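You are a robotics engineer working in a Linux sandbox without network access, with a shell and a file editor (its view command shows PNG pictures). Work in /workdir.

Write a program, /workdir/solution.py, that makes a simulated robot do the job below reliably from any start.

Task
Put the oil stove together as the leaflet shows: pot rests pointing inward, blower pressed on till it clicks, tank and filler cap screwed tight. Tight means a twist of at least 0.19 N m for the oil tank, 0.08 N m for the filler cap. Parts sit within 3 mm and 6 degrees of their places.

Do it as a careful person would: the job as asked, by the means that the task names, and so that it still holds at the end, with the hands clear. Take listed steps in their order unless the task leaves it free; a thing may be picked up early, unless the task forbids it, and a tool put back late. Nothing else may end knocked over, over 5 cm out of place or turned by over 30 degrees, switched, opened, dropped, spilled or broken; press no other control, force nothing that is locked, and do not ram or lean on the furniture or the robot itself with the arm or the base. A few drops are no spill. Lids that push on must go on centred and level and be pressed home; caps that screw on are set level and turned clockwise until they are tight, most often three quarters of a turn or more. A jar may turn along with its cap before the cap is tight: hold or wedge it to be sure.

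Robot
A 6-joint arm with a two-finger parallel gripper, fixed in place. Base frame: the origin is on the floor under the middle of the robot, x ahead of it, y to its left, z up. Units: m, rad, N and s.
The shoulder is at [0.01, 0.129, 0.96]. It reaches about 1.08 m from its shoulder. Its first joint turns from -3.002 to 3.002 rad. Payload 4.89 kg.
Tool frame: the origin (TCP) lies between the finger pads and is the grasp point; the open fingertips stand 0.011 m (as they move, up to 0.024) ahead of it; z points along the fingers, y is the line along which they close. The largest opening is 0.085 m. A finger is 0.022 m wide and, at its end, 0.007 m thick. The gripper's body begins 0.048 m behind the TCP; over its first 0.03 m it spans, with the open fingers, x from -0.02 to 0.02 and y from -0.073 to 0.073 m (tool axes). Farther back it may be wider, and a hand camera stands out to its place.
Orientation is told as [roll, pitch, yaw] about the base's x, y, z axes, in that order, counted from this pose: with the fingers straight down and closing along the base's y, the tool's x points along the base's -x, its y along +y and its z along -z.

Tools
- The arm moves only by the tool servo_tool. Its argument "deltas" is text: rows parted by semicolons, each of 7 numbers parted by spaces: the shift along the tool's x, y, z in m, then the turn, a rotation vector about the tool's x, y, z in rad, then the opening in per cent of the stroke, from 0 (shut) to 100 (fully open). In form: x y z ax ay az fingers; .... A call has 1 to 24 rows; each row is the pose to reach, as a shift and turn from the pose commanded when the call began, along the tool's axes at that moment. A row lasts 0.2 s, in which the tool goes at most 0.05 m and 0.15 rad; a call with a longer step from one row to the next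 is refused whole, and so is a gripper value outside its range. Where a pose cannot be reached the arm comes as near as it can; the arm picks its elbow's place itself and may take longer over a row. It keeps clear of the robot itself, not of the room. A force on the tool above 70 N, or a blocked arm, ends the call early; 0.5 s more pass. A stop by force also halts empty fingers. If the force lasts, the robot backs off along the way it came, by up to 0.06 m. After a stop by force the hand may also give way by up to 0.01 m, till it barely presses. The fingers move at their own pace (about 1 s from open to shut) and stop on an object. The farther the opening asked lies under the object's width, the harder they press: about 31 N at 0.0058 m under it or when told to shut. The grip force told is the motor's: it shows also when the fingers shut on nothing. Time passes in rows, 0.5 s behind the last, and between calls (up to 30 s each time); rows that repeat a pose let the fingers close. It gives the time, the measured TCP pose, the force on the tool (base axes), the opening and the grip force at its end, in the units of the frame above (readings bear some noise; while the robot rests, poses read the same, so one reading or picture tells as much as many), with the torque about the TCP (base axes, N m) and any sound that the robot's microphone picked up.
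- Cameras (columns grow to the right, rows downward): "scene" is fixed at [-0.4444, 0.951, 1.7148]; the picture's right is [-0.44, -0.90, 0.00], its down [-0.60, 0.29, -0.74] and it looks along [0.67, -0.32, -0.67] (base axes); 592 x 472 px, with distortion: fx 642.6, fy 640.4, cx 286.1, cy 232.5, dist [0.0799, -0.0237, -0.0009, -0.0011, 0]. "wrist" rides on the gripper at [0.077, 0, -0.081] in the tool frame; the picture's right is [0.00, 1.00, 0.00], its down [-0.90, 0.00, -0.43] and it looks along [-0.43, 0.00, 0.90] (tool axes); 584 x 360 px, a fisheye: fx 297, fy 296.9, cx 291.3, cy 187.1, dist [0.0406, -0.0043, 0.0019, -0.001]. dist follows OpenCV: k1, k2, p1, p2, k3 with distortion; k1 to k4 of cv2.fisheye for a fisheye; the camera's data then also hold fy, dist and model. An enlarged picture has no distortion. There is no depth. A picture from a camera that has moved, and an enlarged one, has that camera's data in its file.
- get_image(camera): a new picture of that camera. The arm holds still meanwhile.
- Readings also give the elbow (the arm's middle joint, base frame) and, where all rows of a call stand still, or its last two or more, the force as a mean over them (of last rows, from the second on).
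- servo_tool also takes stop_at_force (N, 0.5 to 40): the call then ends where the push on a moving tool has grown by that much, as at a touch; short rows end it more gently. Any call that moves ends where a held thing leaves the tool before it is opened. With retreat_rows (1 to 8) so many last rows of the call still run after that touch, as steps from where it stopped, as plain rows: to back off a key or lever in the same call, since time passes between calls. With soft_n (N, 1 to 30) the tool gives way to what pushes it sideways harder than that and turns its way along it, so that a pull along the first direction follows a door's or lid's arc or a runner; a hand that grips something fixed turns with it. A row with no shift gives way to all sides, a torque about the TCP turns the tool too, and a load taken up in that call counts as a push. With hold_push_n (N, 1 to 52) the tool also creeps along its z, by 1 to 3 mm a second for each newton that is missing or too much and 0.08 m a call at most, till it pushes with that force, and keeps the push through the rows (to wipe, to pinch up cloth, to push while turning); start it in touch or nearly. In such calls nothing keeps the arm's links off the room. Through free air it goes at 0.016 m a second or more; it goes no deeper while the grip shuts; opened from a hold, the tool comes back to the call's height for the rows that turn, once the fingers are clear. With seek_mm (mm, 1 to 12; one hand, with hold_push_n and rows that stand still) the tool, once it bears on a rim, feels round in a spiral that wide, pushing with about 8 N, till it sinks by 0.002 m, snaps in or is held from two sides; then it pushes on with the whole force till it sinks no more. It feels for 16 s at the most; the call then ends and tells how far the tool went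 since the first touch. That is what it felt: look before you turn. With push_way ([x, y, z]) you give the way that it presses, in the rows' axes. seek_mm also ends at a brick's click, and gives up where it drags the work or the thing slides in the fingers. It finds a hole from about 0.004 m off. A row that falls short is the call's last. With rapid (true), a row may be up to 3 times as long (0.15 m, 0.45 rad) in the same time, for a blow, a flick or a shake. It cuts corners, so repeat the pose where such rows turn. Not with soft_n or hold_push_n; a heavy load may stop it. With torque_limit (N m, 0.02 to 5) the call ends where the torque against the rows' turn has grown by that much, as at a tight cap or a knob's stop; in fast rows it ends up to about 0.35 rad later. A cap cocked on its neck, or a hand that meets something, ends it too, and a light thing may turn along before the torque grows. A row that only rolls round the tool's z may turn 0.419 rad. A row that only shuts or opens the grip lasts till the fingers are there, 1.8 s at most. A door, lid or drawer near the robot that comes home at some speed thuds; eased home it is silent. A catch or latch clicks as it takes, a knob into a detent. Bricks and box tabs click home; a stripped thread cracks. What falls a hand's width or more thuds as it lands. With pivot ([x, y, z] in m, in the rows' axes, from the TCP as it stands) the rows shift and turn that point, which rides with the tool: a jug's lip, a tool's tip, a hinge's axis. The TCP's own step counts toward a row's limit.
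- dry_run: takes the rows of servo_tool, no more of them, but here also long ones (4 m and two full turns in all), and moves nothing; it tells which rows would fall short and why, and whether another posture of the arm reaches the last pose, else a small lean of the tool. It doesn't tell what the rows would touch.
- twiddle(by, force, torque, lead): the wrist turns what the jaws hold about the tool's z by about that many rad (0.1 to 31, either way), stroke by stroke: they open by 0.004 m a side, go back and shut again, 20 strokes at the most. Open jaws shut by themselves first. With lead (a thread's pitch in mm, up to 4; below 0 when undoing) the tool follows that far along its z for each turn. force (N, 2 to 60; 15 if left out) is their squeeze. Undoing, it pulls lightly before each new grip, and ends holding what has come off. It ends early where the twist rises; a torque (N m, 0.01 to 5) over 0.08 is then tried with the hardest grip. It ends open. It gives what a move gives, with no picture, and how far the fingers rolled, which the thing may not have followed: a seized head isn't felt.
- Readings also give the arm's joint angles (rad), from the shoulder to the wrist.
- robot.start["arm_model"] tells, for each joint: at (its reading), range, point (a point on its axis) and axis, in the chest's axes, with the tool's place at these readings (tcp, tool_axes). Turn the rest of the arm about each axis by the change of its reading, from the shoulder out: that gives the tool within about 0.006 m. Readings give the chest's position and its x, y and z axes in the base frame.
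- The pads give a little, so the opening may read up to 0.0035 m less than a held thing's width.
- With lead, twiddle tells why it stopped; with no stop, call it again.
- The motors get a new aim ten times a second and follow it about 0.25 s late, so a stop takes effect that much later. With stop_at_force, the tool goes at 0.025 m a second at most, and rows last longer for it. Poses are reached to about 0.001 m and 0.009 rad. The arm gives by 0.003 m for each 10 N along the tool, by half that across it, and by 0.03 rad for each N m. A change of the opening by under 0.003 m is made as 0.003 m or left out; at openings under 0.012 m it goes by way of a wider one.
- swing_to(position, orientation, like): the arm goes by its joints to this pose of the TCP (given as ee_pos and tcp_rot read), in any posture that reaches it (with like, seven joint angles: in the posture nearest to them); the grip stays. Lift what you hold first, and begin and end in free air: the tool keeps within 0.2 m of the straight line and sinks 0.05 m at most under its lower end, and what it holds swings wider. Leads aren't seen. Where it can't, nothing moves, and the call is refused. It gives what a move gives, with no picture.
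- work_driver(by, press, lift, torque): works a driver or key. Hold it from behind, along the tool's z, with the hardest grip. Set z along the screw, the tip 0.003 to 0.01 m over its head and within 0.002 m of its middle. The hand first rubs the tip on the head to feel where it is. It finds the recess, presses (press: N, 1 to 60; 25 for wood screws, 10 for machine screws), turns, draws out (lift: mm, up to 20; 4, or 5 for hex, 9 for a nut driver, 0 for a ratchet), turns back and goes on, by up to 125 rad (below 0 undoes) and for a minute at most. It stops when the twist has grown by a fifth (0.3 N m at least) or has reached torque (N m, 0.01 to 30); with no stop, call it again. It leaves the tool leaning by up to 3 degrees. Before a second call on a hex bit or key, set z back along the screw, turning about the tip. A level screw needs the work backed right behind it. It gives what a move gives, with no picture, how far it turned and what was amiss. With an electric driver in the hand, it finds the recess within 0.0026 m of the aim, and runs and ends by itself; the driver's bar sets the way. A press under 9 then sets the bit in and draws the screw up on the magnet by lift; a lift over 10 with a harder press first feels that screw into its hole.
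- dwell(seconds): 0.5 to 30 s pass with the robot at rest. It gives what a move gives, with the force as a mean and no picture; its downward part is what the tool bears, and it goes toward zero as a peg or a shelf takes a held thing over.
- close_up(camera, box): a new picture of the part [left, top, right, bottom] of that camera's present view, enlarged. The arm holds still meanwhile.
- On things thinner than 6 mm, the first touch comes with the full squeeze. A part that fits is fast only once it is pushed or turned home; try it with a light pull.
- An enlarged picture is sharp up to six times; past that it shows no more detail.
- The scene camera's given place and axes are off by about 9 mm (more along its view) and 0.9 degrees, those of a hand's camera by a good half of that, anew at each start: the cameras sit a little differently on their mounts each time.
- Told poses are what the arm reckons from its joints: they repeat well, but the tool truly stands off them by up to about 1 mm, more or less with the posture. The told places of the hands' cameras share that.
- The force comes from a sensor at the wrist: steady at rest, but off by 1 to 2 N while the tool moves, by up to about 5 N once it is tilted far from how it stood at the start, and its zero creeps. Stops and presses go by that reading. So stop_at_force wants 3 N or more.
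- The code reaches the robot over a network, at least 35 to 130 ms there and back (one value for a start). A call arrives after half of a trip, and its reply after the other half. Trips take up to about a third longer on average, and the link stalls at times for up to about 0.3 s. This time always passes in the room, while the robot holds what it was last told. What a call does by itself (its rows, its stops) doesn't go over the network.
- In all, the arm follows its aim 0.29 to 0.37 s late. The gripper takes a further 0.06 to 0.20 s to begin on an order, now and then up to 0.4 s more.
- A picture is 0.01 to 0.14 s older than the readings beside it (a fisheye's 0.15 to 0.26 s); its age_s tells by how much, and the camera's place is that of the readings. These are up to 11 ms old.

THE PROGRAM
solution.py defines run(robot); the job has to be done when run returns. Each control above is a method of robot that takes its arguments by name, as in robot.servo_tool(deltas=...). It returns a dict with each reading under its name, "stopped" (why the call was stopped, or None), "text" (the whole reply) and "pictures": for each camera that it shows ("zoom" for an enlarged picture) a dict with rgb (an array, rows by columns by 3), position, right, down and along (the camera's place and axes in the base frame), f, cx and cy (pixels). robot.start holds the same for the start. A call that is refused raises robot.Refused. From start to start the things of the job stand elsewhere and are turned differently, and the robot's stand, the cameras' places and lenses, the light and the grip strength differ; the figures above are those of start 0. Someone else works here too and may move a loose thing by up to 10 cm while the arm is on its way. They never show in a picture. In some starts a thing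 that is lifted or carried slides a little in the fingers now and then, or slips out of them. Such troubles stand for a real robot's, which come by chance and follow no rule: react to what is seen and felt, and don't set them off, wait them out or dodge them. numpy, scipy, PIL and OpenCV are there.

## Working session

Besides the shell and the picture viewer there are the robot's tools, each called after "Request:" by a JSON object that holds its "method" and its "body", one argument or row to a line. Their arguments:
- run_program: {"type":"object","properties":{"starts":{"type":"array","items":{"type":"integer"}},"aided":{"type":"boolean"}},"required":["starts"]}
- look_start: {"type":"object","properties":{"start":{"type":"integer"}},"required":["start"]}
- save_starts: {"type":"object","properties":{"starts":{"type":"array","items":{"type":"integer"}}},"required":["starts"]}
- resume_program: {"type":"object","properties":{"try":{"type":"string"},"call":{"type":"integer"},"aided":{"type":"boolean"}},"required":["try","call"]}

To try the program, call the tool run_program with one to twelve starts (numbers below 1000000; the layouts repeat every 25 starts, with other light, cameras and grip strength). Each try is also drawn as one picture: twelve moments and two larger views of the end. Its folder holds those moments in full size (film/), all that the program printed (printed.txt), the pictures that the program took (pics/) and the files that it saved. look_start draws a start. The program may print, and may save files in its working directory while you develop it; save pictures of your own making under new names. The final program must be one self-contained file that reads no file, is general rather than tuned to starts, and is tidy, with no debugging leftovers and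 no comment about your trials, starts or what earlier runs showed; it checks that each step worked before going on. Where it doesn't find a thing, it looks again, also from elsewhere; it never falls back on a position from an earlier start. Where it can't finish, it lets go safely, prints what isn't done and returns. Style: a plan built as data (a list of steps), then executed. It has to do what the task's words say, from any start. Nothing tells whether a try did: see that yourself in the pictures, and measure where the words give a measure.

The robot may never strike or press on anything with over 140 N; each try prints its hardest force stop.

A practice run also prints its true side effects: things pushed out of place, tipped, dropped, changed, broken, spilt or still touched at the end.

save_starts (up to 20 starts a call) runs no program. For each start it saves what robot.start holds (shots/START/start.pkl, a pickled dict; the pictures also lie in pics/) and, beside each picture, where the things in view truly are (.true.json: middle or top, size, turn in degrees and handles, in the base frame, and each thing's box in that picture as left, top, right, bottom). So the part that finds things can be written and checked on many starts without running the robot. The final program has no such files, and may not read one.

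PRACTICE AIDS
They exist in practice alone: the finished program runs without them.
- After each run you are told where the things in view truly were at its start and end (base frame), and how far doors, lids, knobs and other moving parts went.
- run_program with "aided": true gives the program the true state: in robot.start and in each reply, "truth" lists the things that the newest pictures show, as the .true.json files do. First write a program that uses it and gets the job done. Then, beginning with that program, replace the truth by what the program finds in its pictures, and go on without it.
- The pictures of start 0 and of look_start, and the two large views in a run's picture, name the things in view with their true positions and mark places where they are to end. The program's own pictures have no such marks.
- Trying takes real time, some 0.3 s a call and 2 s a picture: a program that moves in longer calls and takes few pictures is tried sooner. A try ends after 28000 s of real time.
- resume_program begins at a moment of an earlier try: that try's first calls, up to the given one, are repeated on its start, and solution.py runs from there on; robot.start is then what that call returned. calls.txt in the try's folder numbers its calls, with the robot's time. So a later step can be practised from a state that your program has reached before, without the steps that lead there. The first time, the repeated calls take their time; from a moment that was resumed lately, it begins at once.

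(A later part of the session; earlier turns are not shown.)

```bash
cd /workdir; cat src/50_bench.py; cat src/85_eyes.py; cat dev/log.py dev/x_deep.py; cat mk.sh
```

```text
# ------------------------------------------------------------------------------- keeping clear

BENCH_HEIGHT = 0.74
WALL_BEHIND_LEAFLET = 0.22
AMPLE_ROOM = 25 * MM
LIFT = 25 * MM
WELL_INSIDE = 0.13  # so far from the bench's edges, a part that fell would stay on it


def spheres_at(poses, spheres):
    centres = spheres[:, :3] @ poses[:, :3, :3].transpose(0, 2, 1) + poses[:, None, :3, 3]
    return np.dstack([centres, np.broadcast_to(spheres[:, 3], centres.shape[:2])])


class Bench:
    """What stands on the bench, and how near the robot would come to it."""

    def __init__(self, kinematics, z=BENCH_HEIGHT, things=()):
        self.kinematics, self.z, self.things = kinematics, z, list(things)
        self.inner = np.zeros((0, 2))  # places on the bench, from Carving.BORDER inward

    def named(self, name):
        return [thing for thing in self.things if thing.name == name]

    def besides(self, *things):
        return [thing for thing in self.things if thing not in things]

    def move_stove(self, carrier, pose):
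        """Gives a carrier a new pose; if it is the base, all that is on the stove goes with it."""
        motion = pose @ inv(carrier.pose)
        for thing in self.things:
            if thing is carrier or (carrier.name == "base" and thing.step):
                thing.pose = motion @ thing.pose

    def room(self, spheres, things, top=True):
        """For each row of spheres, the least room that the things, and the bench top if it counts, leave it."""
        centres, radii = spheres[..., :3].reshape(-1, 3), spheres[..., 3].ravel()
        room = centres[:, 2] - top * self.z + 1 * MM
        for thing in things:
            local = apply(inv(thing.pose), centres)
            room = np.minimum(room, thing.shape.distances(local, radii + AMPLE_ROOM))
            if thing.name == "leaflet":
                room = np.minimum(room, WALL_BEHIND_LEAFLET - local[:, 0])
        return np.minimum((room - radii).reshape(spheres.shape[:2]).min(axis=1), AMPLE_ROOM)

    def exposure(self, points):
        """For each point, how far it is from being well inside the bench's edges."""
        hull = cv2.convexHull(np.float32(self.inner))
        inset = [cv2.pointPolygonTest(hull, (x, y), True) for x, y in np.array(points)[:, :2].tolist()]
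        return np.maximum(WELL_INSIDE - Carving.BORDER - np.array(inset), 0)

    def free_spots(self, part):
        """Places to set a part down, well apart from each other; roomy, safe, handy and near ones first."""
        spots = np.c_[self.inner, np.full(len(self.inner), self.z)]
        room = np.full(len(spots), 0.13)
        for thing, height in itertools.product(self.besides(part), (0.02, 0.08)):
            room = np.minimum(room, thing.shape.distances(apply(inv(thing.pose), spots + [0, 0, height]), 0.13))
        reach = norm(spots[:, :2] - self.kinematics.origin[:2], axis=1)
        costs = (norm(spots - part.centre, axis=1) - 4 * room + 3 * self.exposure(spots)
                 + 5 * np.maximum(abs(reach - 0.62) - 0.13, 0))
        chosen = []
        for spot in spots[[index for index in np.argsort(costs) if room[index] > 0.065]]:
            if all(norm(spot - other) > 0.09 for other in chosen):
                chosen.append(spot)
        return [shift(*spot) for spot in chosen]

    def robot_spheres(self, poses, opening):
        """Hand and arm as spheres for each of the tool's poses, with a margin behind the fingers."""
        poses = np.reshape(poses, (-1, 4, 4))
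        fingers, body = hand_spheres(opening)
        joints = self.kinematics.links(self.kinematics.solve(poses)[0])[0]
        mix = np.array([[4, 0, 0, 0], [3, 1, 0, 0], [2, 2, 0, 0], [1, 3, 0, 0], [0, 4, 0, 0],
                        [0, 2, 2, 0], [0, 0, 4.5, -0.5], [0, 0, 2, 2], [0, 0, 0, 4]]) / 4
        radii = np.array([85, 60, 60, 60, 70, 52, 58, 52, 68]) * MM
        links = np.dstack([mix @ joints, np.tile(radii, (len(poses), 1))])
        return np.hstack([spheres_at(poses, np.vstack([fingers, body + [0, 0, 0, 5 * MM]])), links])


class Pathfinder:
    """Finds ways that keep the robot, and a part that it holds with this grip, clear of everything."""

    def __init__(self, bench, opening, held, grip):
        self.bench, self.kinematics = bench, bench.kinematics
        self.opening, self.held, self.grip = opening, held, grip

    def spheres(self, poses):
        """The robot and the part, with a margin for it to slide, as spheres for each of the tool's poses."""
        spheres = self.bench.robot_spheres(poses, self.opening)
        if not self.held:
            return spheres
        part = spheres_at(poses @ inv(self.grip.tool), self.held.shape.spheres)
        return np.hstack([spheres, part + [0, 0, -4 * MM, 8 * MM]])

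    def room(self, spheres):
        return self.bench.room(spheres, self.bench.besides(self.held))

    def effort(self, start, end):
        first, last = self.kinematics.solve([start, end])[0]
        return gap(start, end)[0] + 0.15 * norm(last - first)

    def way_up(self, start):
        """The corners of the part's way off the bench: straight up, or first out from under something."""
        def merit(way):
            poses = np.array([*np.linspace(start, way[0], 4)[1:], *np.linspace(way[0], way[1], 5)[1:]])
            part = spheres_at(poses @ inv(self.grip.tool), self.held.shape.spheres)
            spheres = np.hstack([self.bench.robot_spheres(poses, self.grip.width), part])
            room = self.bench.room(spheres, self.bench.besides(self.held), top=False)
            return np.minimum(room, 4 * MM).mean() - 0.04 * gap(start, way[0])[0]

        ways = [[shift(x, y, 3 * MM) @ start, self.kinematics.within_reach(shift(x, y, LIFT) @ start)]
                for x, y in [(0, 0), *outline(12) * 12 * MM, *outline(12) * 24 * MM]]
        lies_low = apply(self.held.pose, self.held.shape.corners)[:, 2].min() < self.bench.z + 10 * MM
        return max(ways, key=merit) if lies_low else ways[0]

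    def way_in(self, start):
        """The start, and a level way from it that takes a part near the bench's edge well inside, if there is one."""
        moves = np.array([(0, 0, 0), *((*direction * distance * MM, rise * MM) for direction in outline(24)
                                       for distance in range(30, 181, 30) for rise in (0, 12, 24))])
        centre = apply(start @ inv(self.grip.tool), self.held.shape.centre)
        costs = self.bench.exposure(centre + moves) + 0.3 * norm(moves[:, :2], axis=1) + moves[:, 2]
        for x, y, rise in moves[sorted(np.flatnonzero(costs < costs[0]), key=costs.__getitem__)]:
            way = np.array([start, *line(shift(z=rise) @ start, shift(x, y, rise) @ start, 15 * MM)])
            if self.kinematics.solve(way, 0.03)[1][1:].all():
                room = self.room(self.spheres(way))
                if np.all(room >= np.minimum(room[0] + 2 * MM * np.arange(len(way)), 12 * MM)) and room[-1] > 12 * MM:
                    return way[[0, 1, -1]]
        return [start]

    def route(self, start, end):
        """The lowest way between two poses of the tool that goes up, across and down."""
        kinematics, options = self.kinematics, []
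        for top in max(start[2, 3], end[2, 3]) + np.array([0, 0.03, 0.06, 0.1, 0.14, 0.19, 0.25]):
            corners = [kinematics.within_reach(shift(z=top - pose[2, 3]) @ pose) for pose in (start, end)]
            way = [start, *line(start, corners[0]), *kinematics.sweep(*corners, level=bool(self.held)),
                   *line(corners[1], end)]
            way = [start, *(pose for before, pose in zip(way, way[1:-1]) if max(gap(before, pose)) > 1 * MM), end]
            spheres = self.spheres(np.array(resample(way, 0.015, 0.06)))
            room = self.room(spheres)
            off_ends = [norm(spheres[..., :3] - spheres[i, :, :3], axis=2).min(axis=1) for i in (0, -1)]
            wanted = np.minimum(room[0] + 0.15 * off_ends[0], room[-1] + 0.15 * off_ends[1])
            spare = np.min(room - np.minimum(wanted - 2 * MM, 20 * MM))
            if spare >= 0:
                return way[1:]
            if room.min() > min(3 * MM, room[0] - 0.5 * MM):
                options.append((spare, way[1:]))
        if not options:
            raise Setback("there is no clear way for the arm")
        return max(options, key=lambda option: option[0])[1]

    def low_route(self, start, end):
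        """That way, let down wherever there is room to spare, so that a part has no height to fall from."""
        poses = np.array([start, *resample([start, *self.route(start, end)], 0.02, 0.1)])
        low, sinking = poses.copy(), np.arange(1, len(poses) - 1)
        while len(sinking):
            trial = shift(z=-8 * MM) @ low[sinking]
            free = (self.room(self.spheres(trial)) >= AMPLE_ROOM) & self.kinematics.solve(trial)[1]
            sinking = sinking[free]
            low[sinking] = trial[free]
        smooth = uniform_filter(maximum_filter(low[:, 2, 3], 3), 3)
        low[1:-1, 2, 3] = np.minimum(smooth, poses[:, 2, 3])[1:-1]
        return [pose for before, pose in zip(low, low[1:-1]) if max(gap(before, pose)) > 2 * MM] + [end]

    def tippings(self, start, end):
        """Ways to tip the part in one place from its lean at the start to that at the end; least detour first."""
        shape, tipping = self.held.shape, []
        for tool in tipped([start] * 17, np.linspace(start[2, :3], end[2, :3], 17)):
            pose = tool @ inv(self.grip.tool)
            x, y, _ = apply(pose, shape.centre)
            tipping.append(shift(-x, -y, LIFT - apply(pose, shape.corners)[:, 2].min()) @ tool)
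        ends = [apply(tool @ inv(self.grip.tool), shape.centre)[:2] for tool in (start, end)]
        spots = [shift(*place, self.bench.z) for place in ends] + self.bench.free_spots(self.held)[:6]
        exposures = self.bench.exposure([spot[:3, 3] for spot in spots])
        ways = [(spot @ turn(z=degrees * DEG) @ tipping, 6 * exposure)
                for spot, exposure in zip(spots, exposures) for degrees in range(-180, 180, 15)]
        ways.sort(key=lambda rated: rated[1] + self.effort(start, rated[0][0]) + self.effort(rated[0][-1], end))
        for way, _ in ways:
            whole = [self.kinematics.between(start, way[0], True), way, self.kinematics.between(way[-1], end, True)]
            if self.kinematics.can_follow(np.vstack(whole)) and self.room(self.spheres(way)).min() > 8 * MM:
                yield way

    def level_route(self, start, end):
        """A low way on which the part keeps its lean, and is tipped, if it must be, at rest just over the bench."""
        if start[2, :3] @ end[2, :3] < np.cos(25 * DEG):
            for tipping in itertools.islice(self.tippings(start, end), 3):
                with contextlib.suppress(Setback):
                    log("tipping", tipping[0], 0)
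                    return [*self.low_route(start, tipping[0]), *tipping[1:], *self.low_route(tipping[-1], end)]
            log("no tipping")
        return self.low_route(start, end)

    def carrying_route(self, start, end):
        """A slow way for the held part: away from the bench's edge first, where the rest of the way allows it."""
        way = self.way_in(start)
        log("way in", (way[-1] - start)[:3, 3] / MM)
        with contextlib.suppress(Setback):
            return resample([*way, *self.level_route(way[-1], end)], 0.025, 0.12)
        return resample([start, *self.level_route(start, end)], 0.025, 0.12)


# ---------------------------------------------------------------------------------------- eyes

WIDE, NEAR = [110, 0, 474, 250], [146, 90, 438, 270]  # the parts of the camera's view that are enlarged

# Ways of looking at a point, as (spin, outward lean, sideways lean) of the tool in degrees.
ALL_ROUND = [(0, 25, 0), (90, 5, 22), (140, 15, -20), (0, -8, 0), (-90, 5, -22), (-140, 15, 20)]
FOUR_SIDES = [(0, 10, 0), (70, 10, 20), (0, -12, 0), (-70, 10, -20)]


class Eyes:
    """Keeps what is known about the bench up to date, with the hand's camera."""

    def __init__(self, robot, hand):
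        self.robot, self.hand, self.arm, self.bench = robot, hand, hand.arm, hand.bench
        self.kinematics, self.mount, self.hue, self.surveys = hand.bench.kinematics, Mount(), None, 0
        scene = robot.start["pictures"]["scene"]
        eye, along = np.array(scene["position"]), np.array(scene["along"])
        self.ahead = heading(self.kinematics.facing(eye + along * (self.bench.z - eye[2]) / along[2]))

    def look(self, box=NEAR):
        self.arm.rest()
        picture = self.robot.close_up(camera="wrist", box=box)["pictures"]["zoom"]
        return View(picture, self.mount, self.arm.pose, round(self.arm.opening, 3))

    def survey(self, span):
        """Views of the bench from well above it, over so many degrees to either side; other ones each time."""
        views, self.surveys = [], self.surveys + 1
        for index, degrees in enumerate(range(-span, span + 1, 10), self.surveys):
            out, tilt = (0.76, 10 * DEG) if index % 2 else (0.58, 0)
            pose = (shift(*self.kinematics.origin[:2]) @ turn(z=self.ahead + degrees * DEG)
                    @ shift(out, 0, self.bench.z + 0.36) @ turn(y=-tilt) @ FINGERS_DOWN)
            with contextlib.suppress(Setback):
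                self.hand.travel(self.kinematics.within_reach(pose))
            views.append(self.look(WIDE))
        return views

    def circle(self, point, distance, angles):
        """Views of a point from around it."""
        views = []
        for spin, outward, aside in np.array(angles) * DEG:
            pose = self.kinematics.facing(point) @ turn(x=aside, y=-outward) @ turn(z=spin) @ FINGERS_DOWN
            pose = self.kinematics.within_reach(pose @ shift(z=-distance))
            room = self.bench.room(self.bench.robot_spheres(pose, self.arm.grip), self.bench.things)[0]
            if room > 15 * MM and self.kinematics.solve(pose)[1][0]:
                self.hand.travel(pose)
                views.append(self.look(WIDE))
        return views

    def calibrate(self, base, views):
        """Finds how the camera really sits by fitting the base to views from many sides."""
        for reach in 5 * MM, 3 * MM:
            fit(base, views, self.bench.besides(base), on_bench(reach, "base", 4 * MM),
                camera_spread=[4 * MM] * 3 + [0.008] * 3)

    def get_bearings(self, span):
        """Finds the base, calibrates the camera on it, and finds everything else."""
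        bench, self.mount = self.bench, Mount()
        views = self.survey(span)
        self.hue = bench_hue(views)
        carving = Carving(views, self.hue, bench.z)
        bench.inner, bench.things = carving.inner_places(), search("base", 1, carving, views, [], 0.2, 4 * MM)
        if not bench.things:
            raise Setback("the base is not to be seen")
        base = bench.things[0]
        self.calibrate(base, views)
        bench.things += search("leaflet", 1, carving, views, [base], 0.4, 3 * MM)
        near = self.circle(base.centre, 0.17, ALL_ROUND)
        self.calibrate(base, views + near)
        self.confirm(base, near)
        self.calibrate(base, views + near)
        supports = [support_of(base, [view], []) for view in near]
        log("calibrated", np.array(supports), base.pose, self.mount.correction)
        if min(supports, default=0) < 0.4:
            raise Setback("the base does not look the same from all sides")
        bench.z, bench.things = base.pose[2, 3] - BASE_FEET, [base]
        self.take_stock(views + near)
        for leaflet in bench.named("leaflet"):
            self.ahead = heading(leaflet.pose)
        if self.missing():
            views += self.survey(55)
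            self.take_stock(views)
            self.follow_hints(views)

    def missing(self):
        return [name for name, count in COUNTS.items() if len(self.bench.named(name)) < count]

    def take_stock(self, views):
        """Checks the loose things against these views, and searches the views for the missing ones."""
        bench = self.bench
        for thing in [thing for thing in bench.things if not thing.step]:
            seen, others = Thing(thing.name, thing.pose), bench.besides(thing)
            showing = in_sight(thing, views, others)
            if not showing:
                continue
            support = support_of(thing, showing, others)
            if thing.name == "base" and settle(seen, showing, others, SURE, 0.5 * MM) > max(support, 0.45):
                bench.move_stove(thing, seen.pose)
            elif support < 0.45:
                log("gone", thing.name, view=showing[0])
                if thing.name == "base":
                    self.find_stove(thing, views)
                else:
                    bench.things.remove(thing)
        self.find_missing(views)

    def unexplained(self, views):
        """What these views show on the bench besides the known things."""
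        carving = Carving(views, self.hue, self.bench.z)
        for thing in self.bench.things:
            carving.explain(thing)
        return carving

    def find_missing(self, views, leaning=False):
        bench = self.bench
        if self.missing() and views:
            carving = self.unexplained(views)
            for name in self.missing():
                found = search(name, COUNTS[name] - len(bench.named(name)), carving, views, bench.things,
                               SURE + 0.1 * leaning, leaning=leaning and name not in FIXTURES)
                bench.things += found
                log("found", name, leaning, *[thing.pose for thing in found])
            log("missing", self.missing(), view=views[0])

    def follow_hints(self, views):
        """Looks closely at whatever faintly resembles a missing part in these views."""
        for name in [name for name in self.missing() if name not in FIXTURES]:
            for hint in search(name, 4, self.unexplained(views), views, self.bench.things, 0.28, breadth=5):
                if name in self.missing():
                    log("hint", name, hint.pose)
                    self.find_missing(self.circle(hint.centre, 0.2, ALL_ROUND))

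    def find_stove(self, base, views):
        """Searches for a base that has been moved, with all that is on it."""
        for found in search("base", 1, Carving(views, self.hue, self.bench.z), views, [], 0.35):
            self.bench.move_stove(base, found.pose)

    def look_for_things(self, point, name, seats):
        """Looks around a point for what has changed; for what is missing, on these seats and over the whole bench."""
        views = self.circle(np.array([*point[:2], self.bench.z]), 0.26, FOUR_SIDES)
        if views:
            self.take_stock(views)
        if name in self.missing() and seats:
            self.look_on_seats(name, seats)
        if self.missing() or not views:
            views += self.survey(55)
            self.take_stock(views)
            self.find_missing(views, leaning=True)
            self.follow_hints(views)

    def look_on_seats(self, name, seats):
        """Looks whether a missing part is on one of its seats, however loosely."""
        views = self.circle(np.mean([apply(seat, SHAPES[name].centre) for seat in seats], axis=0), 0.2, FOUR_SIDES)
        for seat in seats if views else ():
            part = Thing(name, shift(z=3 * MM) @ seat)
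            fit(part, views, self.bench.things, [2 * MM, 2 * MM, 5 * MM, 0.04, 0.04, 0.04])
            support = fit(part, views, self.bench.things, [1 * MM] * 3 + [0.02] * 3)
            log("on seat?", support, inv(seat) @ part.pose, view=views[0])
            if support > SURE and name in self.missing():
                self.bench.things.append(part)

    def confirm(self, thing, views):
        """Fits a thing on the bench, the other way round if that suits it better; returns the support."""
        rated, others = [], self.bench.besides(thing)
        for order, pose in enumerate(lookalikes(thing, 4)):
            seen = Thing(thing.name, pose)
            support = settle(seen, views, others, SURE, 0.4 * MM)
            length = sum(len(Tracing(seen, view, others, 5000).points) for view in views)
            rated.append(((support - 0.4 - 0.04 * (order > 0)) * length, support, seen.pose))
        log("confirm", thing.name, np.array([entry[1] for entry in rated]), np.array([entry[0] for entry in rated]))
        _, support, thing.pose = max(rated, key=lambda entry: entry[0])
        return support

    def see_loose(self, part):
        """Looks closely at a part that stands on the bench or loosely on its seat; from around it if it is hidden."""
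        views, here, before = [self.look()], self.arm.pose, part.pose
        if len(Tracing(part, views[0], self.bench.besides(part), 500).points) < 120:
            views += self.circle(part.centre, 0.17, FOUR_SIDES)
            self.hand.travel(here)
        support = self.confirm(part, views)
        if part.name == "cap" and is_reversed(part, views[-1]):
            part.pose = end_for_end(part.name, part.pose)
        log("loose", support, len(views), inv(before) @ part.pose, view=views[-1])
        if support < 0.5:
            self.bench.things.remove(part)
        if support < 0.5 or gap(before, part.pose)[1] > 20 * DEG:
            raise Setback(f"the {part.name} is not as it was")

    def see_held(self, view, least=0.35):
        """Fits the part in the fingers: as it was, unless it has clearly slid or swung."""
        part, grip = self.hand.held, self.hand.grip
        pads = self.arm.pose @ shift(z=fingertip(grip.width) - 12 * MM)

        def guess(slide, swing, sink=0, droop=0):
            down = pads[2, :3] * -sink * MM
            seen = Thing(part.name, pads @ shift(down[0], 0, down[2]) @ turn(y=droop * DEG) @ inv(pads) @ part.pose)
            for share in (1, 0.3) if slide > 5 else (1,):
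                spread = [slide * MM, 0.4 * MM, slide * MM, 0.005, 0.01 * swing if grip.blind else swing, 0.005]
                support = fit(seen, [view], self.bench.besides(part), share * np.array(spread), pads)
            slid, swung = gap(inv(part.pose) @ pads, inv(seen.pose) @ pads)
            doubt = (slide > 1) * min(0.04 + 4 * slid + 0.7 * swung, 0.2)
            return support - doubt, support, seen.pose

        rated = [guess(0.4, 0.004), guess(2.5, 0.05), guess(7, 0.16), guess(12, 0.25), guess(7, 0.1, 20)]
        if max(entry[1] for entry in rated) < 0.65:
            rated += [guess(7, 0.16, sink, droop) for sink in (0, 15, 32) for droop in range(-60, 61, 15)]
        before = part.pose
        _, support, pose = max(rated, key=lambda entry: entry[0])
        if support > least:
            part.pose, self.hand.grip = pose, Grip(part.name, inv(pose) @ self.arm.pose, grip.width)
        log("held", np.array([r[1] for r in rated]), inv(pads) @ pose @ inv(before) @ pads, view=view)
        if support <= least:
            raise Setback(f"the {part.name} is not in the fingers as it should be")

    def see_carrier(self, carrier, views):
        """Fits a thing that carries a part, as far as the views show it; returns False if it is not there."""
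        others, rated = self.bench.besides(carrier), []
        for reach, swivel, doubt in (1 * MM, 0, 0), (4 * MM, 1, 0.08), (12 * MM, 1, 0.2):
            seen = Thing(carrier.name, carrier.pose)
            spread = on_bench(reach, carrier.name, 0.5 * MM) * [1, 1, 1, 1, 1, swivel + 0.1]
            support = fit(seen, views, others, spread)
            rated.append((support - doubt, support, seen))
        _, support, seen = max(rated, key=lambda entry: entry[0])
        shown = len(Tracing(seen, views[0], others, 500).points)
        log("carrier", np.array([r[1] for r in rated]), shown, inv(carrier.pose) @ seen.pose, view=views[0])
        if support > 0.45:
            self.bench.move_stove(carrier, seen.pose)
        return support > 0.3 or shown < 100

    def see_seated(self, part, carrier, seat, views):
        """Fits a part that should be on this seat of its carrier; returns whether it is."""
        if not views:
            return False
        self.see_carrier(carrier, views)
        seat, others, rated = carrier.pose @ seat, self.bench.besides(part), []
        for reach, doubt in (0.7 * MM, 0), (4 * MM, 0.08):
            seen = Thing(part.name, seat)
            support = fit(seen, views, others, [reach] * 3 + [12 * reach] * 3)
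            rated.append((support - doubt, support, seen.pose))
        _, support, part.pose = max(rated, key=lambda entry: entry[0])
        log("seated", part.name, np.array([r[1] for r in rated]), inv(seat) @ part.pose, view=views[0])
        off = norm(part.centre - apply(seat, part.shape.centre))
        return support > 0.4 and off < 2.8 * MM and lean(part.pose) < max(5 * DEG, 3 * MM / part.shape.radius)


import pickle, time, sys
_saved=set();_n=[0];JOB=[None];_t0=time.time();_F=open('log.txt','w')
def _fmt(a):
    if isinstance(a,np.ndarray):
        if a.shape==(4,4): return '<%s mm %s deg>'%(' '.join('%.1f'%x for x in a[:3,3]*1000),' '.join('%.1f'%x for x in rotation_vector(a)/DEG))
        return '['+' '.join('%.3g'%x for x in a.ravel())+']'
    if isinstance(a,(float,np.floating)): return '%.4g'%a
    return str(a)
_print=print
def print(*a):
    _print(*a);_print('!!',*a,file=_F,flush=True)
def log(*args,view=None):
    tag=''
    if view is not None:
        _n[0]+=1;tag=' #%d'%_n[0]
        im=view.rgb[...,::-1].copy();things=JOB[0].bench.things
        for t in things:
            tr=Tracing(t,view,[o for o in things if o is not t],400)
            if len(tr.points)<3: continue
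            tr.update(np.eye(4));off,st=tr.match(2.)
            for p,o,s in zip(tr.pixels,off,st): cv2.circle(im,tuple(np.round(p*16).astype(int)),14,(0,255,0) if abs(o)<1.5 and s>.2 else (0,0,255),-1,cv2.LINE_AA,4)
        cv2.imwrite('o%03d.jpg'%_n[0],im)
    _print(' '.join(_fmt(a) for a in args)+tag,file=_F,flush=True)
def save(job,name):
    h=job.hand;g=h.grip
    if name in _saved: return
    _saved.add(name)
    pickle.dump(dict(things=[(t.name,t.pose,PLAN.index(t.step) if t.step else None,t.seat) for t in job.bench.things],z=job.bench.z,inner=job.bench.inner,hue=job.eyes.hue,ahead=job.eyes.ahead,mount=job.eyes.mount.correction,held=job.bench.things.index(h.held) if h.held else None,grip=g and (g.tool,g.width),g=job.arm.grip,start={k:v for k,v in job.arm.robot.start.items()}),open(name,'wb'))
def restore(robot,name):
    S=pickle.load(open(name,'rb'));robot.start=S['start'];job=Job(robot);JOB[0]=job
    job.bench.things=[Thing(t[0],t[1],None if t[2] is None else PLAN[t[2]],*t[3:]) for t in S['things']]
    job.bench.z,job.bench.inner,job.eyes.hue,job.eyes.mount.correction=S['z'],S['inner'],S['hue'],S['mount']
    job.eyes.ahead=S.get('ahead',job.eyes.ahead)
    job.arm.grip=S['g'];job.arm.rest()
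    if S['held'] is not None: h=job.hand;h.held=job.bench.things[S['held']];h.grip=Grip(h.held.name,*S['grip'][:2])
    return job
def tail(job):
    return ' | '.join(l for l in job.arm.text.split('\n') if not l.startswith(('clock','ee_pos','tcp_rot','ft_force','wrist_torque','opening','grasp_force','joint','elbow','chest','mean force')))[:260]
def tru(robot,*names):
    r=robot.get_image(camera='scene')
    log('   truth',[(t['name'],t['centre'],t['yaw'],t['tilt']) for t in r.get('truth',[]) if any(n in t['name'] for n in names)])
def clock(job):
    return job.arm.text.split('clock')[1].split('\n')[0]
_T=open('trace.txt','w');_follow=Arm.follow
def _traced(self,poses,**o):
    if not len(poses): return None
    r=_follow(self,poses,**o);e=poses[-1]
    _print(self.text.split('clock')[1].split('\n')[0],sys._getframe(2).f_code.co_name,sys._getframe(3).f_code.co_name,len(poses),{k:v for k,v in o.items() if k!='push_way'} or '',_fmt(self.pose),'err',_fmt((self.pose[:3,3]-e[:3,3])*1000),'%.1fdeg'%(gap(self.pose,e)[1]/DEG),_fmt(self.force),_fmt(self.torque),self.opening,' | '.join(l for l in self.text.split('\n') if not l.startswith(('clock','ee_pos','tcp_rot','ft_force','wrist_torque','opening','grasp_force','joint','elbow','chest','mean force')))[:260],file=_T,flush=True)
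    return r
Arm.follow=_traced

def run(robot):
    job=restore(robot,'/workdir/runs/060_start176/state9.pkl');step=job.step=PLAN[9];job.unchecked=set()
    part,move=job.choose(step);h=job.hand
    job.arm.grip=move.grip.width-10*MM
    h.held,h.grip=part,move.grip;part.pose=job.arm.pose@inv(move.grip.tool)
    job.eyes.see_held(job.eyes.look());log('grip',move.grip.tool,h.grip.tool)
    fetch=job.fetch
    def once(step):
        job.fetch=fetch;job.source=move.source
        return move
    job.fetch=once
    job.do(step);job.inspect();job.finish()
#!/bin/bash
# usage: mk.sh [extra files]
cd /workdir; cat src/*.py "$@" > solution.py; python -c "import ast;ast.parse(open('solution.py').read())"
```

```bash
cd /workdir; cat tp.py | head -60; ls runs | tail -15; ls runs/071_start14101; sed -n 140,200p runs/071_start14101/calls.txt | cut -c1-150; cat runs/071_start14101/printed.txt
```

```text
exec(open('/workdir/load.py').read())
import json,sys
J=[None]
def log(*a,**k):
    if a[0]=='no tipping': J[0].txt.append('NOTIP')
    if a[0]=='tipping': J[0].txt.append('T%d'%a[2])
def save(*a): pass
def clock(j): return ''
def tail(j): return ''
class R:
    Refused=KeyError
class FE:
    def __getattr__(s,n): return lambda *a,**k: True
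def make(s):
    S=pickle.load(open(f'shots/{s}/start.pkl','rb'));r=R();r.start=S;j=Job(r);B=j.bench;j.eyes=FE();j.txt=[];j.rows=0;J[0]=j;j.bad=0;j.carry=0
    tr={}
    for f in glob.glob(f'shots/{s}/**/*.true.json',recursive=True):
        t=json.load(open(f));t=t if isinstance(t,list) else t['things']
        for x in t: tr[(x['name'],tuple(x['centre']))]=x
    B.things=true_things(tr.values())
    xy=np.array([t.centre[:2] for t in B.things]);h=cv2.convexHull(xy.astype(np.float32))
    B.inner=np.array([p for p in itertools.product(np.arange(-1,1,.02),repeat=2) if cv2.pointPolygonTest(h,p,False)>0])
    def follow(poses,**o):
        if not len(poses): return None
        a,w=B.kinematics.solve(np.array(poses))
        if not w.all() and ((a[:,4]>2.54).any() or (a[:,2]<.05).any() or (abs(a[:,5])>2.95).any()): j.txt.append('OUT:'+sys._getframe(2).f_code.co_name+sys._getframe(3).f_code.co_name)
        if j.hand.held and len(poses)>3 and sys._getframe(2).f_code.co_name=='travel':
            P=np.array([j.arm.pose,*poses])@inv(j.hand.grip.tool);tl=np.arccos(np.clip(P[1:,2,2],-1,1))/DEG;c=P@np.r_[j.hand.held.shape.centre,1];v=norm(np.diff(c[:,:2],axis=0),axis=1)
            j.carry+=len(poses);j.bad+=int(((tl>12)&(tl<78)&(v>.006)).sum())
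        j.arm.pose=poses[-1];j.arm.opening=j.hand.grip.width if j.hand.held else j.arm.grip;j.arm.heard='snap';j.rows+=len(poses)
    j.arm.follow=follow;j.hand.pull_holds=lambda h:True;j.hand.twist_on=lambda p:0
    w=j.hand.wring;j.hand.wring=lambda *a:w(*a) or True
    j.hand.tighten=lambda *a:j.hand.loosen() and 1
    g=j.grasp
    def grasp(part,m):
        tl=lambda p:int(round(np.arccos(np.clip(-(p@m.grip.tool)[2,2],-1,1))/DEG))
        j.txt.append('%s%d>%d%s%s'%(part.name[:2],tl(m.source),tl(m.goal),'(%d)'%(m.stroke/DEG) if m.stroke else '','|' if m.final else ','));g(part,m);j.goal=m.goal
    j.grasp=grasp
    def seated(part,carrier,seat,views): part.pose=carrier.pose@seat;return True
    j.eyes.see_seated=seated
    return j
if __name__=='__main__':
  TRIES=2
  for s in map(int,sys.argv[1:]):
    j=make(s);t0=time.time();ok=[j.do(st) for st in PLAN];j.finish()
    print(s,all(ok),' '.join(j.txt),j.rows,j.carry,j.bad,'%.0fs'%(time.time()-t0),flush=True)
069_start5518
070_start216
070_start218
070_start224
070_start236
071_start13018
071_start14101
071_start15202
071_start16316
071_start17424
071_start18519
071_start19620
071_start20711
071_start21812
071_start22917
calls.txt
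film
film.png
pics
printed.txt
solution.py
140 297.5 s servo_tool
141 298.8 s servo_tool
142 301.4 s servo_tool
143 302.4 s dwell
144 302.5 s close_up
145 306.3 s servo_tool
146 312.7 s servo_tool
147 313.5 s servo_tool
148 314.6 s dwell
149 314.6 s close_up
150 316.0 s servo_tool
151 318.9 s servo_tool
152 320.1 s servo_tool
153 321.2 s dwell
154 323.3 s servo_tool
155 324.3 s dwell
156 324.4 s close_up
157 329.6 s servo_tool
158 330.6 s dwell
159 330.7 s close_up
160 336.1 s servo_tool
161 337.2 s dwell
162 337.2 s close_up
163 342.1 s servo_tool
164 343.1 s dwell
165 343.2 s close_up
166 349.1 s servo_tool
167 350.1 s dwell
168 350.1 s close_up
169 353.7 s dwell
170 353.8 s close_up
171 358.1 s dwell
172 358.1 s close_up
173 366.3 s servo_tool
174 367.3 s dwell
175 367.4 s close_up
176 373.0 s servo_tool
177 374.8 s servo_tool
178 377.5 s servo_tool
179 378.9 s servo_tool
180 382.0 s servo_tool
181 383.0 s servo_tool
182 384.9 s servo_tool
183 386.6 s servo_tool
184 389.6 s servo_tool
185 390.7 s dwell
186 390.7 s close_up
187 393.9 s servo_tool
188 395.0 s dwell
189 395.0 s close_up
190 398.6 s servo_tool
191 399.6 s dwell
192 399.6 s close_up
193 403.0 s servo_tool
194 404.0 s dwell
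195 404.1 s close_up
196 408.7 s servo_tool
197 410.6 s servo_tool
198 412.6 s servo_tool
199 416.3 s servo_tool
200 417.4 s dwell
burner head into the riser: the head slipped out of the fingers
flame sleeve into the bowl: the sleeve is not in the fingers as it should be
flame sleeve into the bowl: the arm cannot get at the sleeve
flame sleeve into the bowl: the arm cannot get at the sleeve
flame sleeve into the bowl: the arm cannot get at the sleeve
flame sleeve into the bowl: the arm cannot get at the sleeve
flame sleeve into the bowl: the arm cannot get at the sleeve
flame sleeve into the bowl: the arm cannot get at the sleeve
flame sleeve into the bowl: the arm cannot get at the sleeve
flame sleeve into the bowl: the arm cannot get at the sleeve
flame sleeve into the bowl: the arm cannot get at the sleeve
flame sleeve into the bowl: the arm cannot get at the sleeve
flame sleeve into the bowl: the arm cannot get at the sleeve
Not done: flame sleeve into the bowl; pot rest 1 into a socket, fin inward; pot rest 2 into a socket, fin inward; pot rest 3 into a socket, fin inward; pot rest 4 into a socket, fin inward; blower pressed onto the spigot; oil tank screwed onto the valve; filler cap screwed onto the tank
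```

```bash
cd /workdir; cat src/20_shapes.py; cat src/70_plan.py
```

```text
# -------------------------------------------------------------------------------------- shapes
# Shapes are drawn in mm, as stacks of rings.  A part's frame is at its foot with z up, as it
# sits on the finished stove.  The base's x points to the valve, a pot rest's x along its fin.

def outline(corners, phase=0.0):
    angles = phase + np.arange(corners) * 2 * np.pi / corners
    return np.c_[np.cos(angles), np.sin(angles)]


def square(half, rounding=0.0):
    corners = outline(4, np.pi / 4) * np.sqrt(2) * (half - rounding)
    if not rounding:
        return corners
    return np.repeat(corners, 3, axis=0) + rounding * outline(8)[[0, 1, 2, 2, 3, 4, 4, 5, 6, 6, 7, 0]]


def loft(section, profile, place=np.eye(4)):
    """The solid swept by a section as it is scaled and raised by the profile's (scale, z)."""
    return apply(place, np.array([np.c_[section * scale, np.full(len(section), z)] for scale, z in profile]))


def lathe(profile, x=0.0):
    return loft(outline(40) * 1.002, profile, shift(x))


def prism(section, low, high, place=np.eye(4)):
    middle = np.mean(section, axis=0)
    return loft(section - middle, [(0, low), (1, low), (1, high), (0, high)], place @ shift(*middle))


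def plate(corners, half_thickness):
    """A flat piece with these (x, z) corners."""
    return prism(np.array(corners, float), -half_thickness, half_thickness, turn(x=90 * DEG))


def pipe(start, end, radius):
    way = np.subtract(end, start)
    place = shift(*start) @ turn(z=np.arctan2(way[1], way[0])) @ turn(y=np.arccos(way[2] / norm(way)))
    return prism(outline(8) * radius, 0, norm(way), place)


def thinned(points, spacing):
    """Indices of one point from each cube of this size."""
    return np.unique(np.floor(points / spacing), axis=0, return_index=True)[1]


class Shape:
    """Faces, edge samples and surface points of a rigid thing made of (paint, solid) pieces.

    Pieces without paint only count as obstacles.
    """

    def __init__(self, *pieces):
        self.solids = [solid * MM for paint, solid in pieces if paint]
        faces, edges, skin, paints = [], [], [], []
        for paint, solid in pieces:
            rings, onward = solid * MM, np.roll(solid * MM, -1, axis=1)
            quads = np.stack([rings[:-1], onward[:-1], onward[1:], rings[1:]], axis=2)
            normals = np.cross(quads[:, :, 2] - quads[:, :, 0], quads[:, :, 3] - quads[:, :, 1])
            normals /= norm(normals, axis=2, keepdims=True)
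            skin.append(np.vstack([self.cover(quad) for quad in quads.reshape(-1, 4, 3)]))
            paints += [paint] * len(skin[-1])
            if paint:
                faces.append(np.concatenate([quads, normals[:, :, None]], axis=2).reshape(-1, 5, 3))
                for ends, axis in ((rings[1:], 1), (onward[:-1], 0)):
                    edge = np.stack([rings[:-1], ends, normals, np.roll(normals, 1, axis)], axis=2)
                    edges.append(edge.reshape(-1, 4, 3))
        faces, edges, skin = np.vstack(faces), np.vstack(edges), np.vstack(skin)
        self.quads, self.normals = faces[:, :4], faces[:, 4]
        keep = thinned(skin, 3.5 * MM)
        self.skin, self.paints = skin[keep], np.array(paints)[keep]
        self.corners = np.vstack([solid.reshape(-1, 3) for solid in self.solids])
        self.centre = (self.corners.min(axis=0) + self.corners.max(axis=0)) / 2
        self.radius = norm(self.corners - self.centre, axis=1).max()
        self.hub = self.skin[self.paints == max(set(paints), key=paints.count)].mean(axis=0) * [0, 0, 1]
        self.tree = cKDTree(self.skin)
        self.spheres = np.pad(self.skin[thinned(self.skin, 9 * MM)], ((0, 0), (0, 1)), constant_values=1 * MM)

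        lengths, bends = norm(edges[:, 1] - edges[:, 0], axis=1), np.sum(edges[:, 2] * edges[:, 3], axis=1)
        spacing = min(self.radius / 50, 2 * MM)
        counts = np.where((lengths > 1e-6) & (bends < 0.9999), np.ceil(lengths / spacing), 0).astype(int)
        edges = np.repeat(edges, counts, axis=0)
        parts = np.concatenate([(np.arange(count) + 0.5) / count for count in counts if count])
        self.edge_ways = edges[:, 1] - edges[:, 0]
        self.edge_points = edges[:, 0] + parts[:, None] * self.edge_ways
        self.edge_sides = edges[:, 2:]
        self.edge_sharp = np.repeat(bends < 0.64, counts)

    @staticmethod
    def cover(quad):
        a, b, c, d = quad
        across = np.linspace(0, 1, int(max(norm(b - a), norm(c - d)) / (3 * MM)) + 2)[:, None, None]
        along = np.linspace(0, 1, int(norm(d - a) / (3 * MM)) + 2)[None, :, None]
        return ((a + (b - a) * across) * (1 - along) + (d + (c - d) * across) * along).reshape(-1, 3)

    def distances(self, points, limits):
        """Distance of the points from the surface; exact only where it is under their limits."""
        found = norm(points - np.clip(points, self.tree.mins, self.tree.maxes), axis=1)
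        found[found < limits] = self.tree.query(points[found < limits], eps=0.03)[0]
        return found

    def contours(self, eye):
        """Indices of the edge samples that are outlines or creases as seen from the eye."""
        facing = np.einsum("nij,nj->ni", self.edge_sides, eye - self.edge_points) > 0
        return np.flatnonzero((facing[:, 0] != facing[:, 1]) | (self.edge_sharp & facing[:, 0]))

    def hides(self, eye, points):
        """Which of the points this shape hides from the eye."""
        rays = points - eye
        lengths = norm(rays, axis=1)
        near = norm(np.cross(rays, self.centre - eye), axis=1) < self.radius * lengths
        hidden = np.zeros(len(points), bool)
        if near.any():
            depths = np.sum((self.quads[:, 0] - eye) * self.normals, axis=1)
            quads, normals, rays = self.quads[depths < 0] - eye, self.normals[depths < 0], rays[near]
            hit = depths[depths < 0] / np.minimum(rays @ normals.T, -1e-12) < 1 - 1.5 * MM / lengths[near, None]
            for corner in range(4):
                hit &= rays @ np.cross(quads[:, corner - 1], quads[:, corner]).T <= 1e-15
            hidden[near] = hit.any(axis=1)
        return hidden


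def base_shape():
    socket = [(0, 25), (1, 25), (1, 85), (0.85, 85), (0.85, 26), (0, 26)]
    feed = [(165, 10, 80), (120, 45, 66), (60, 45, 57), (35, 35, 50)]
    return Shape(
        ("grey", prism(square(12.5, 2), -190, 190, shift(z=12.5) @ turn(y=90 * DEG))),
        ("grey", prism(square(12.5, 2), -115, 115, shift(z=12.5) @ turn(x=90 * DEG))),
        ("grey", lathe([(0, 25), (50, 25), (50, 70), (45.6, 70), (45.6, 30), (11, 30), (11, 47), (9.1, 50), (0, 50)])),
        *[("grey", loft(square(12.3, 1.5), socket, shift(*84 * way))) for way in outline(4)],
        ("grey", lathe([(0, 25), (19, 25), (19, 29), (14, 29), (14, 46.3), (12, 50), (0, 50)], -165)),
        ("grey", lathe([(0, 25), (8, 25), (8, 68), (0, 68)], 165)),
        ("brass", prism(outline(6, 30 * DEG) * 12, 68, 93, shift(165))),
        ("brass", lathe([(0, 93), (3.9, 93), (3.9, 101), (0, 101)], 165)),
        *[("", pipe(start, end, 4)) for start, end in zip(feed, feed[1:])])


def tube_shape(inner, outer, height):
    return Shape(("grey", lathe([(inner, 0), (outer, 0), (outer, height), (inner, height), (inner, 0)])))


SHAPES = {
    "base": base_shape(),
    "leaflet": Shape(("paper", plate([(0, 2), (3, 0), (137, 265), (134, 267)], 210)),
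                     ("", plate([(0, 0), (193, 0), (136, 260), (130, 260)], 200))),
    "block": Shape(("wood", prism(square(1) * [120, 35], 0, 36))),
    "sleeve": tube_shape(42.4, 44.8, 108),
    "tank": Shape(("red", lathe([(0, 0), (28, 0), (28, 74.6), (26.9, 76), (12.8, 83), (0, 83)])),
                  ("grey", lathe([(0, 83), (11.8, 83), (11.8, 93.6), (0, 93.6)]))),
    "blower": Shape(("grey", lathe([(14.5, 0), (20, 0), (20, 23), (14.5, 23), (14.5, 0)])),
                    ("blue", lathe([(0, 23), (20, 23), (27, 30), (27, 81.5), (25.5, 84), (0, 84)]))),
    "head": Shape(("brass", lathe([(0, 0), (9.6, 0), (10.6, 1.5), (10.6, 13.7), (19.9, 13.7), (19.9, 22.9),
                                   (13.9, 26), (7, 26.8), (0, 27)]))),
    "pot rest": Shape(("grey", loft(square(9.75), [(0, 0), (0.77, 0), (1, 2.4), (1, 31.7), (0, 31.7)])),
                      ("grey", loft(square(12.4, 2), [(0, 31.7), (0.96, 31.7), (1, 32.2), (1, 100.5), (0.9, 102),
                                                      (0, 102)])),
                      ("grey", plate([(-12.3, 102), (12.4, 102), (12.4, 110), (-12.3, 110)], 2.9)),
                      ("grey", plate([(12.4, 76.4), (56, 98.2), (56, 110), (12.4, 110)], 2.9))),
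    "riser": tube_shape(11.7, 15, 70),
    "cap": Shape(("grey", lathe([(0, 12), (12.5, 12), (12.5, 0), (17.1, 0), (17.1, 14.1), (16.2, 15), (0, 15)]))),
}
FIXTURES = ("base", "leaflet", "block")
REVERSIBLE = ("riser", "sleeve")  # both of their ends are alike
COUNTS = {name: 4 if name == "pot rest" else 1 for name in SHAPES}
BASE_FEET = 2 * MM

# The ways in which a thing can rest on the bench, as turns from upright.
UPRIGHT, LYING, INVERTED = np.eye(4), turn(y=90 * DEG), turn(y=180 * DEG)
RESTING = {
    "base": [UPRIGHT], "leaflet": [UPRIGHT], "block": [UPRIGHT],
    "sleeve": [UPRIGHT, LYING],
    "tank": [UPRIGHT, LYING, INVERTED],
    "blower": [UPRIGHT, LYING, INVERTED],
    "head": [UPRIGHT, turn(y=54 * DEG), LYING, INVERTED],
    "pot rest": [UPRIGHT, turn(x=90 * DEG), turn(x=-90 * DEG), turn(y=-90 * DEG), turn(y=64 * DEG)],
    "riser": [UPRIGHT, LYING],
    "cap": [UPRIGHT, LYING, INVERTED],
}


def is_round(name):
    return name not in FIXTURES + ("pot rest",)


def stance(name, resting):
    """The pose of a thing that rests so on the plane z = 0, the middle of its axis over the origin."""
    shape = SHAPES[name]
    x, y, _ = apply(resting, shape.centre * [0, 0, 1])
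    return shift(-x, -y, BASE_FEET * (name == "base") - apply(resting, shape.corners)[:, 2].min()) @ resting


def end_for_end(name, poses):
    return poses @ shift(*2 * SHAPES[name].centre) @ INVERTED


def headings(name, resting, count):
    """The turns about the vertical that make a difference to a thing resting so."""
    if is_round(name) and abs(resting[2, 2]) > 0.99:
        return [0.0]
    return np.arange(count) * 2 * np.pi / count


@dataclass(eq=False)
class Thing:
    name: str
    pose: np.ndarray
    step: object = None      # the step that has put it on the stove
    seat: np.ndarray = None  # its place there, in the frame of the thing that carries it

    @property
    def shape(self):
        return SHAPES[self.name]

    @property
    def centre(self):
        return apply(self.pose, self.shape.centre)


@functools.cache
def hand_spheres(opening):
    """The hand as spheres (x, y, z, radius) in the tool's frame: the fingers, and the rest."""
    half, tip = opening / 2 / MM, fingertip(opening) / MM

    def rod(start, end, count, xs, radius):
        return [(x, side * y, z, radius) for y, z in np.linspace(start, end, count) for x in xs for side in (1, -1)]

    fingers = (rod((half + 3.6, tip - 3.5), (half + 3.6, tip - 34), 6, (-7.5, -2.5, 2.5, 7.5), 3.6)
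               + rod((half + 9, tip - 12), (half + 9, tip - 36), 4, (-4.5, 4.5), 5.8)
               + rod((half + 7, tip - 45), (14, -77), 5, (-12, 0, 12), 7)
               + rod((half + 25, tip - 49), (55 + half / 4, -63 - half * 0.58), 5, (-7, 7), 8)
               + rod((11, -70), (22, -90), 2, (0,), 21))
    body = (rod((20, -118), (20, -118), 1, (-20, 20), 18) + rod((6, -97), (6, -112), 2, (-42,), 18)
            + [(81, 0, -102, 23), (55, 0, -116, 15), (0, 0, -140, 42), (0, 0, -172, 44), (0, 0, -205, 46)])
    return np.array(fingers) * MM, np.array(body) * MM



# ---------------------------------------------------------------------------------------- plan

@dataclass(eq=False)
class Step:
    title: str
    part: str
    onto: str           # the thing that carries the part
    seats: list         # the poses in which the part may end, in that thing's frame
    entry: float        # how far above its seat the part first meets it
    press: float = 0.0  # the push that clicks it home
    twist: float = 0.0  # the twist that counts as tight


THREAD = 4.5 * MM  # how far above its seat a threaded part bears before it is turned
SOCKETS = [turn(z=quarter * 90 * DEG) @ shift(-84 * MM, 0, 54.7 * MM) for quarter in range(4)]

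PLAN = [
    Step("air riser onto the peg", "riser", "base", [shift(z=30 * MM)], 20 * MM),
    Step("burner head into the riser", "head", "riser", [shift(z=56.3 * MM)], 13.7 * MM),
    Step("flame sleeve into the bowl", "sleeve", "base", [shift(z=30 * MM)], 40 * MM),
    *[Step(f"pot rest {number} into a socket, fin inward", "pot rest", "base", SOCKETS, 30.3 * MM)
      for number in (1, 2, 3, 4)],
    Step("blower pressed onto the spigot", "blower", "base", [shift(-165 * MM, 0, 29 * MM)], 21 * MM, press=35),
    Step("oil tank screwed onto the valve", "tank", "base", [shift(165 * MM, 0, 93 * MM)], 8 * MM, twist=0.19),
    Step("filler cap screwed onto the tank", "cap", "tank", [shift(z=83.5 * MM)], 10 * MM, twist=0.08),
]


def stove_before(step, base):
    """The things that make up the stove when a step comes, and a seat for that step's part."""
    stove = [base]
    for earlier in PLAN[:PLAN.index(step) + 1]:
        carrier = next(thing for thing in stove if thing.name == earlier.onto)
        number = sum(thing.name == earlier.part for thing in stove)
        stove.append(Thing(earlier.part, carrier.pose @ earlier.seats[number]))
    return stove[:-1], stove[-1].pose
```

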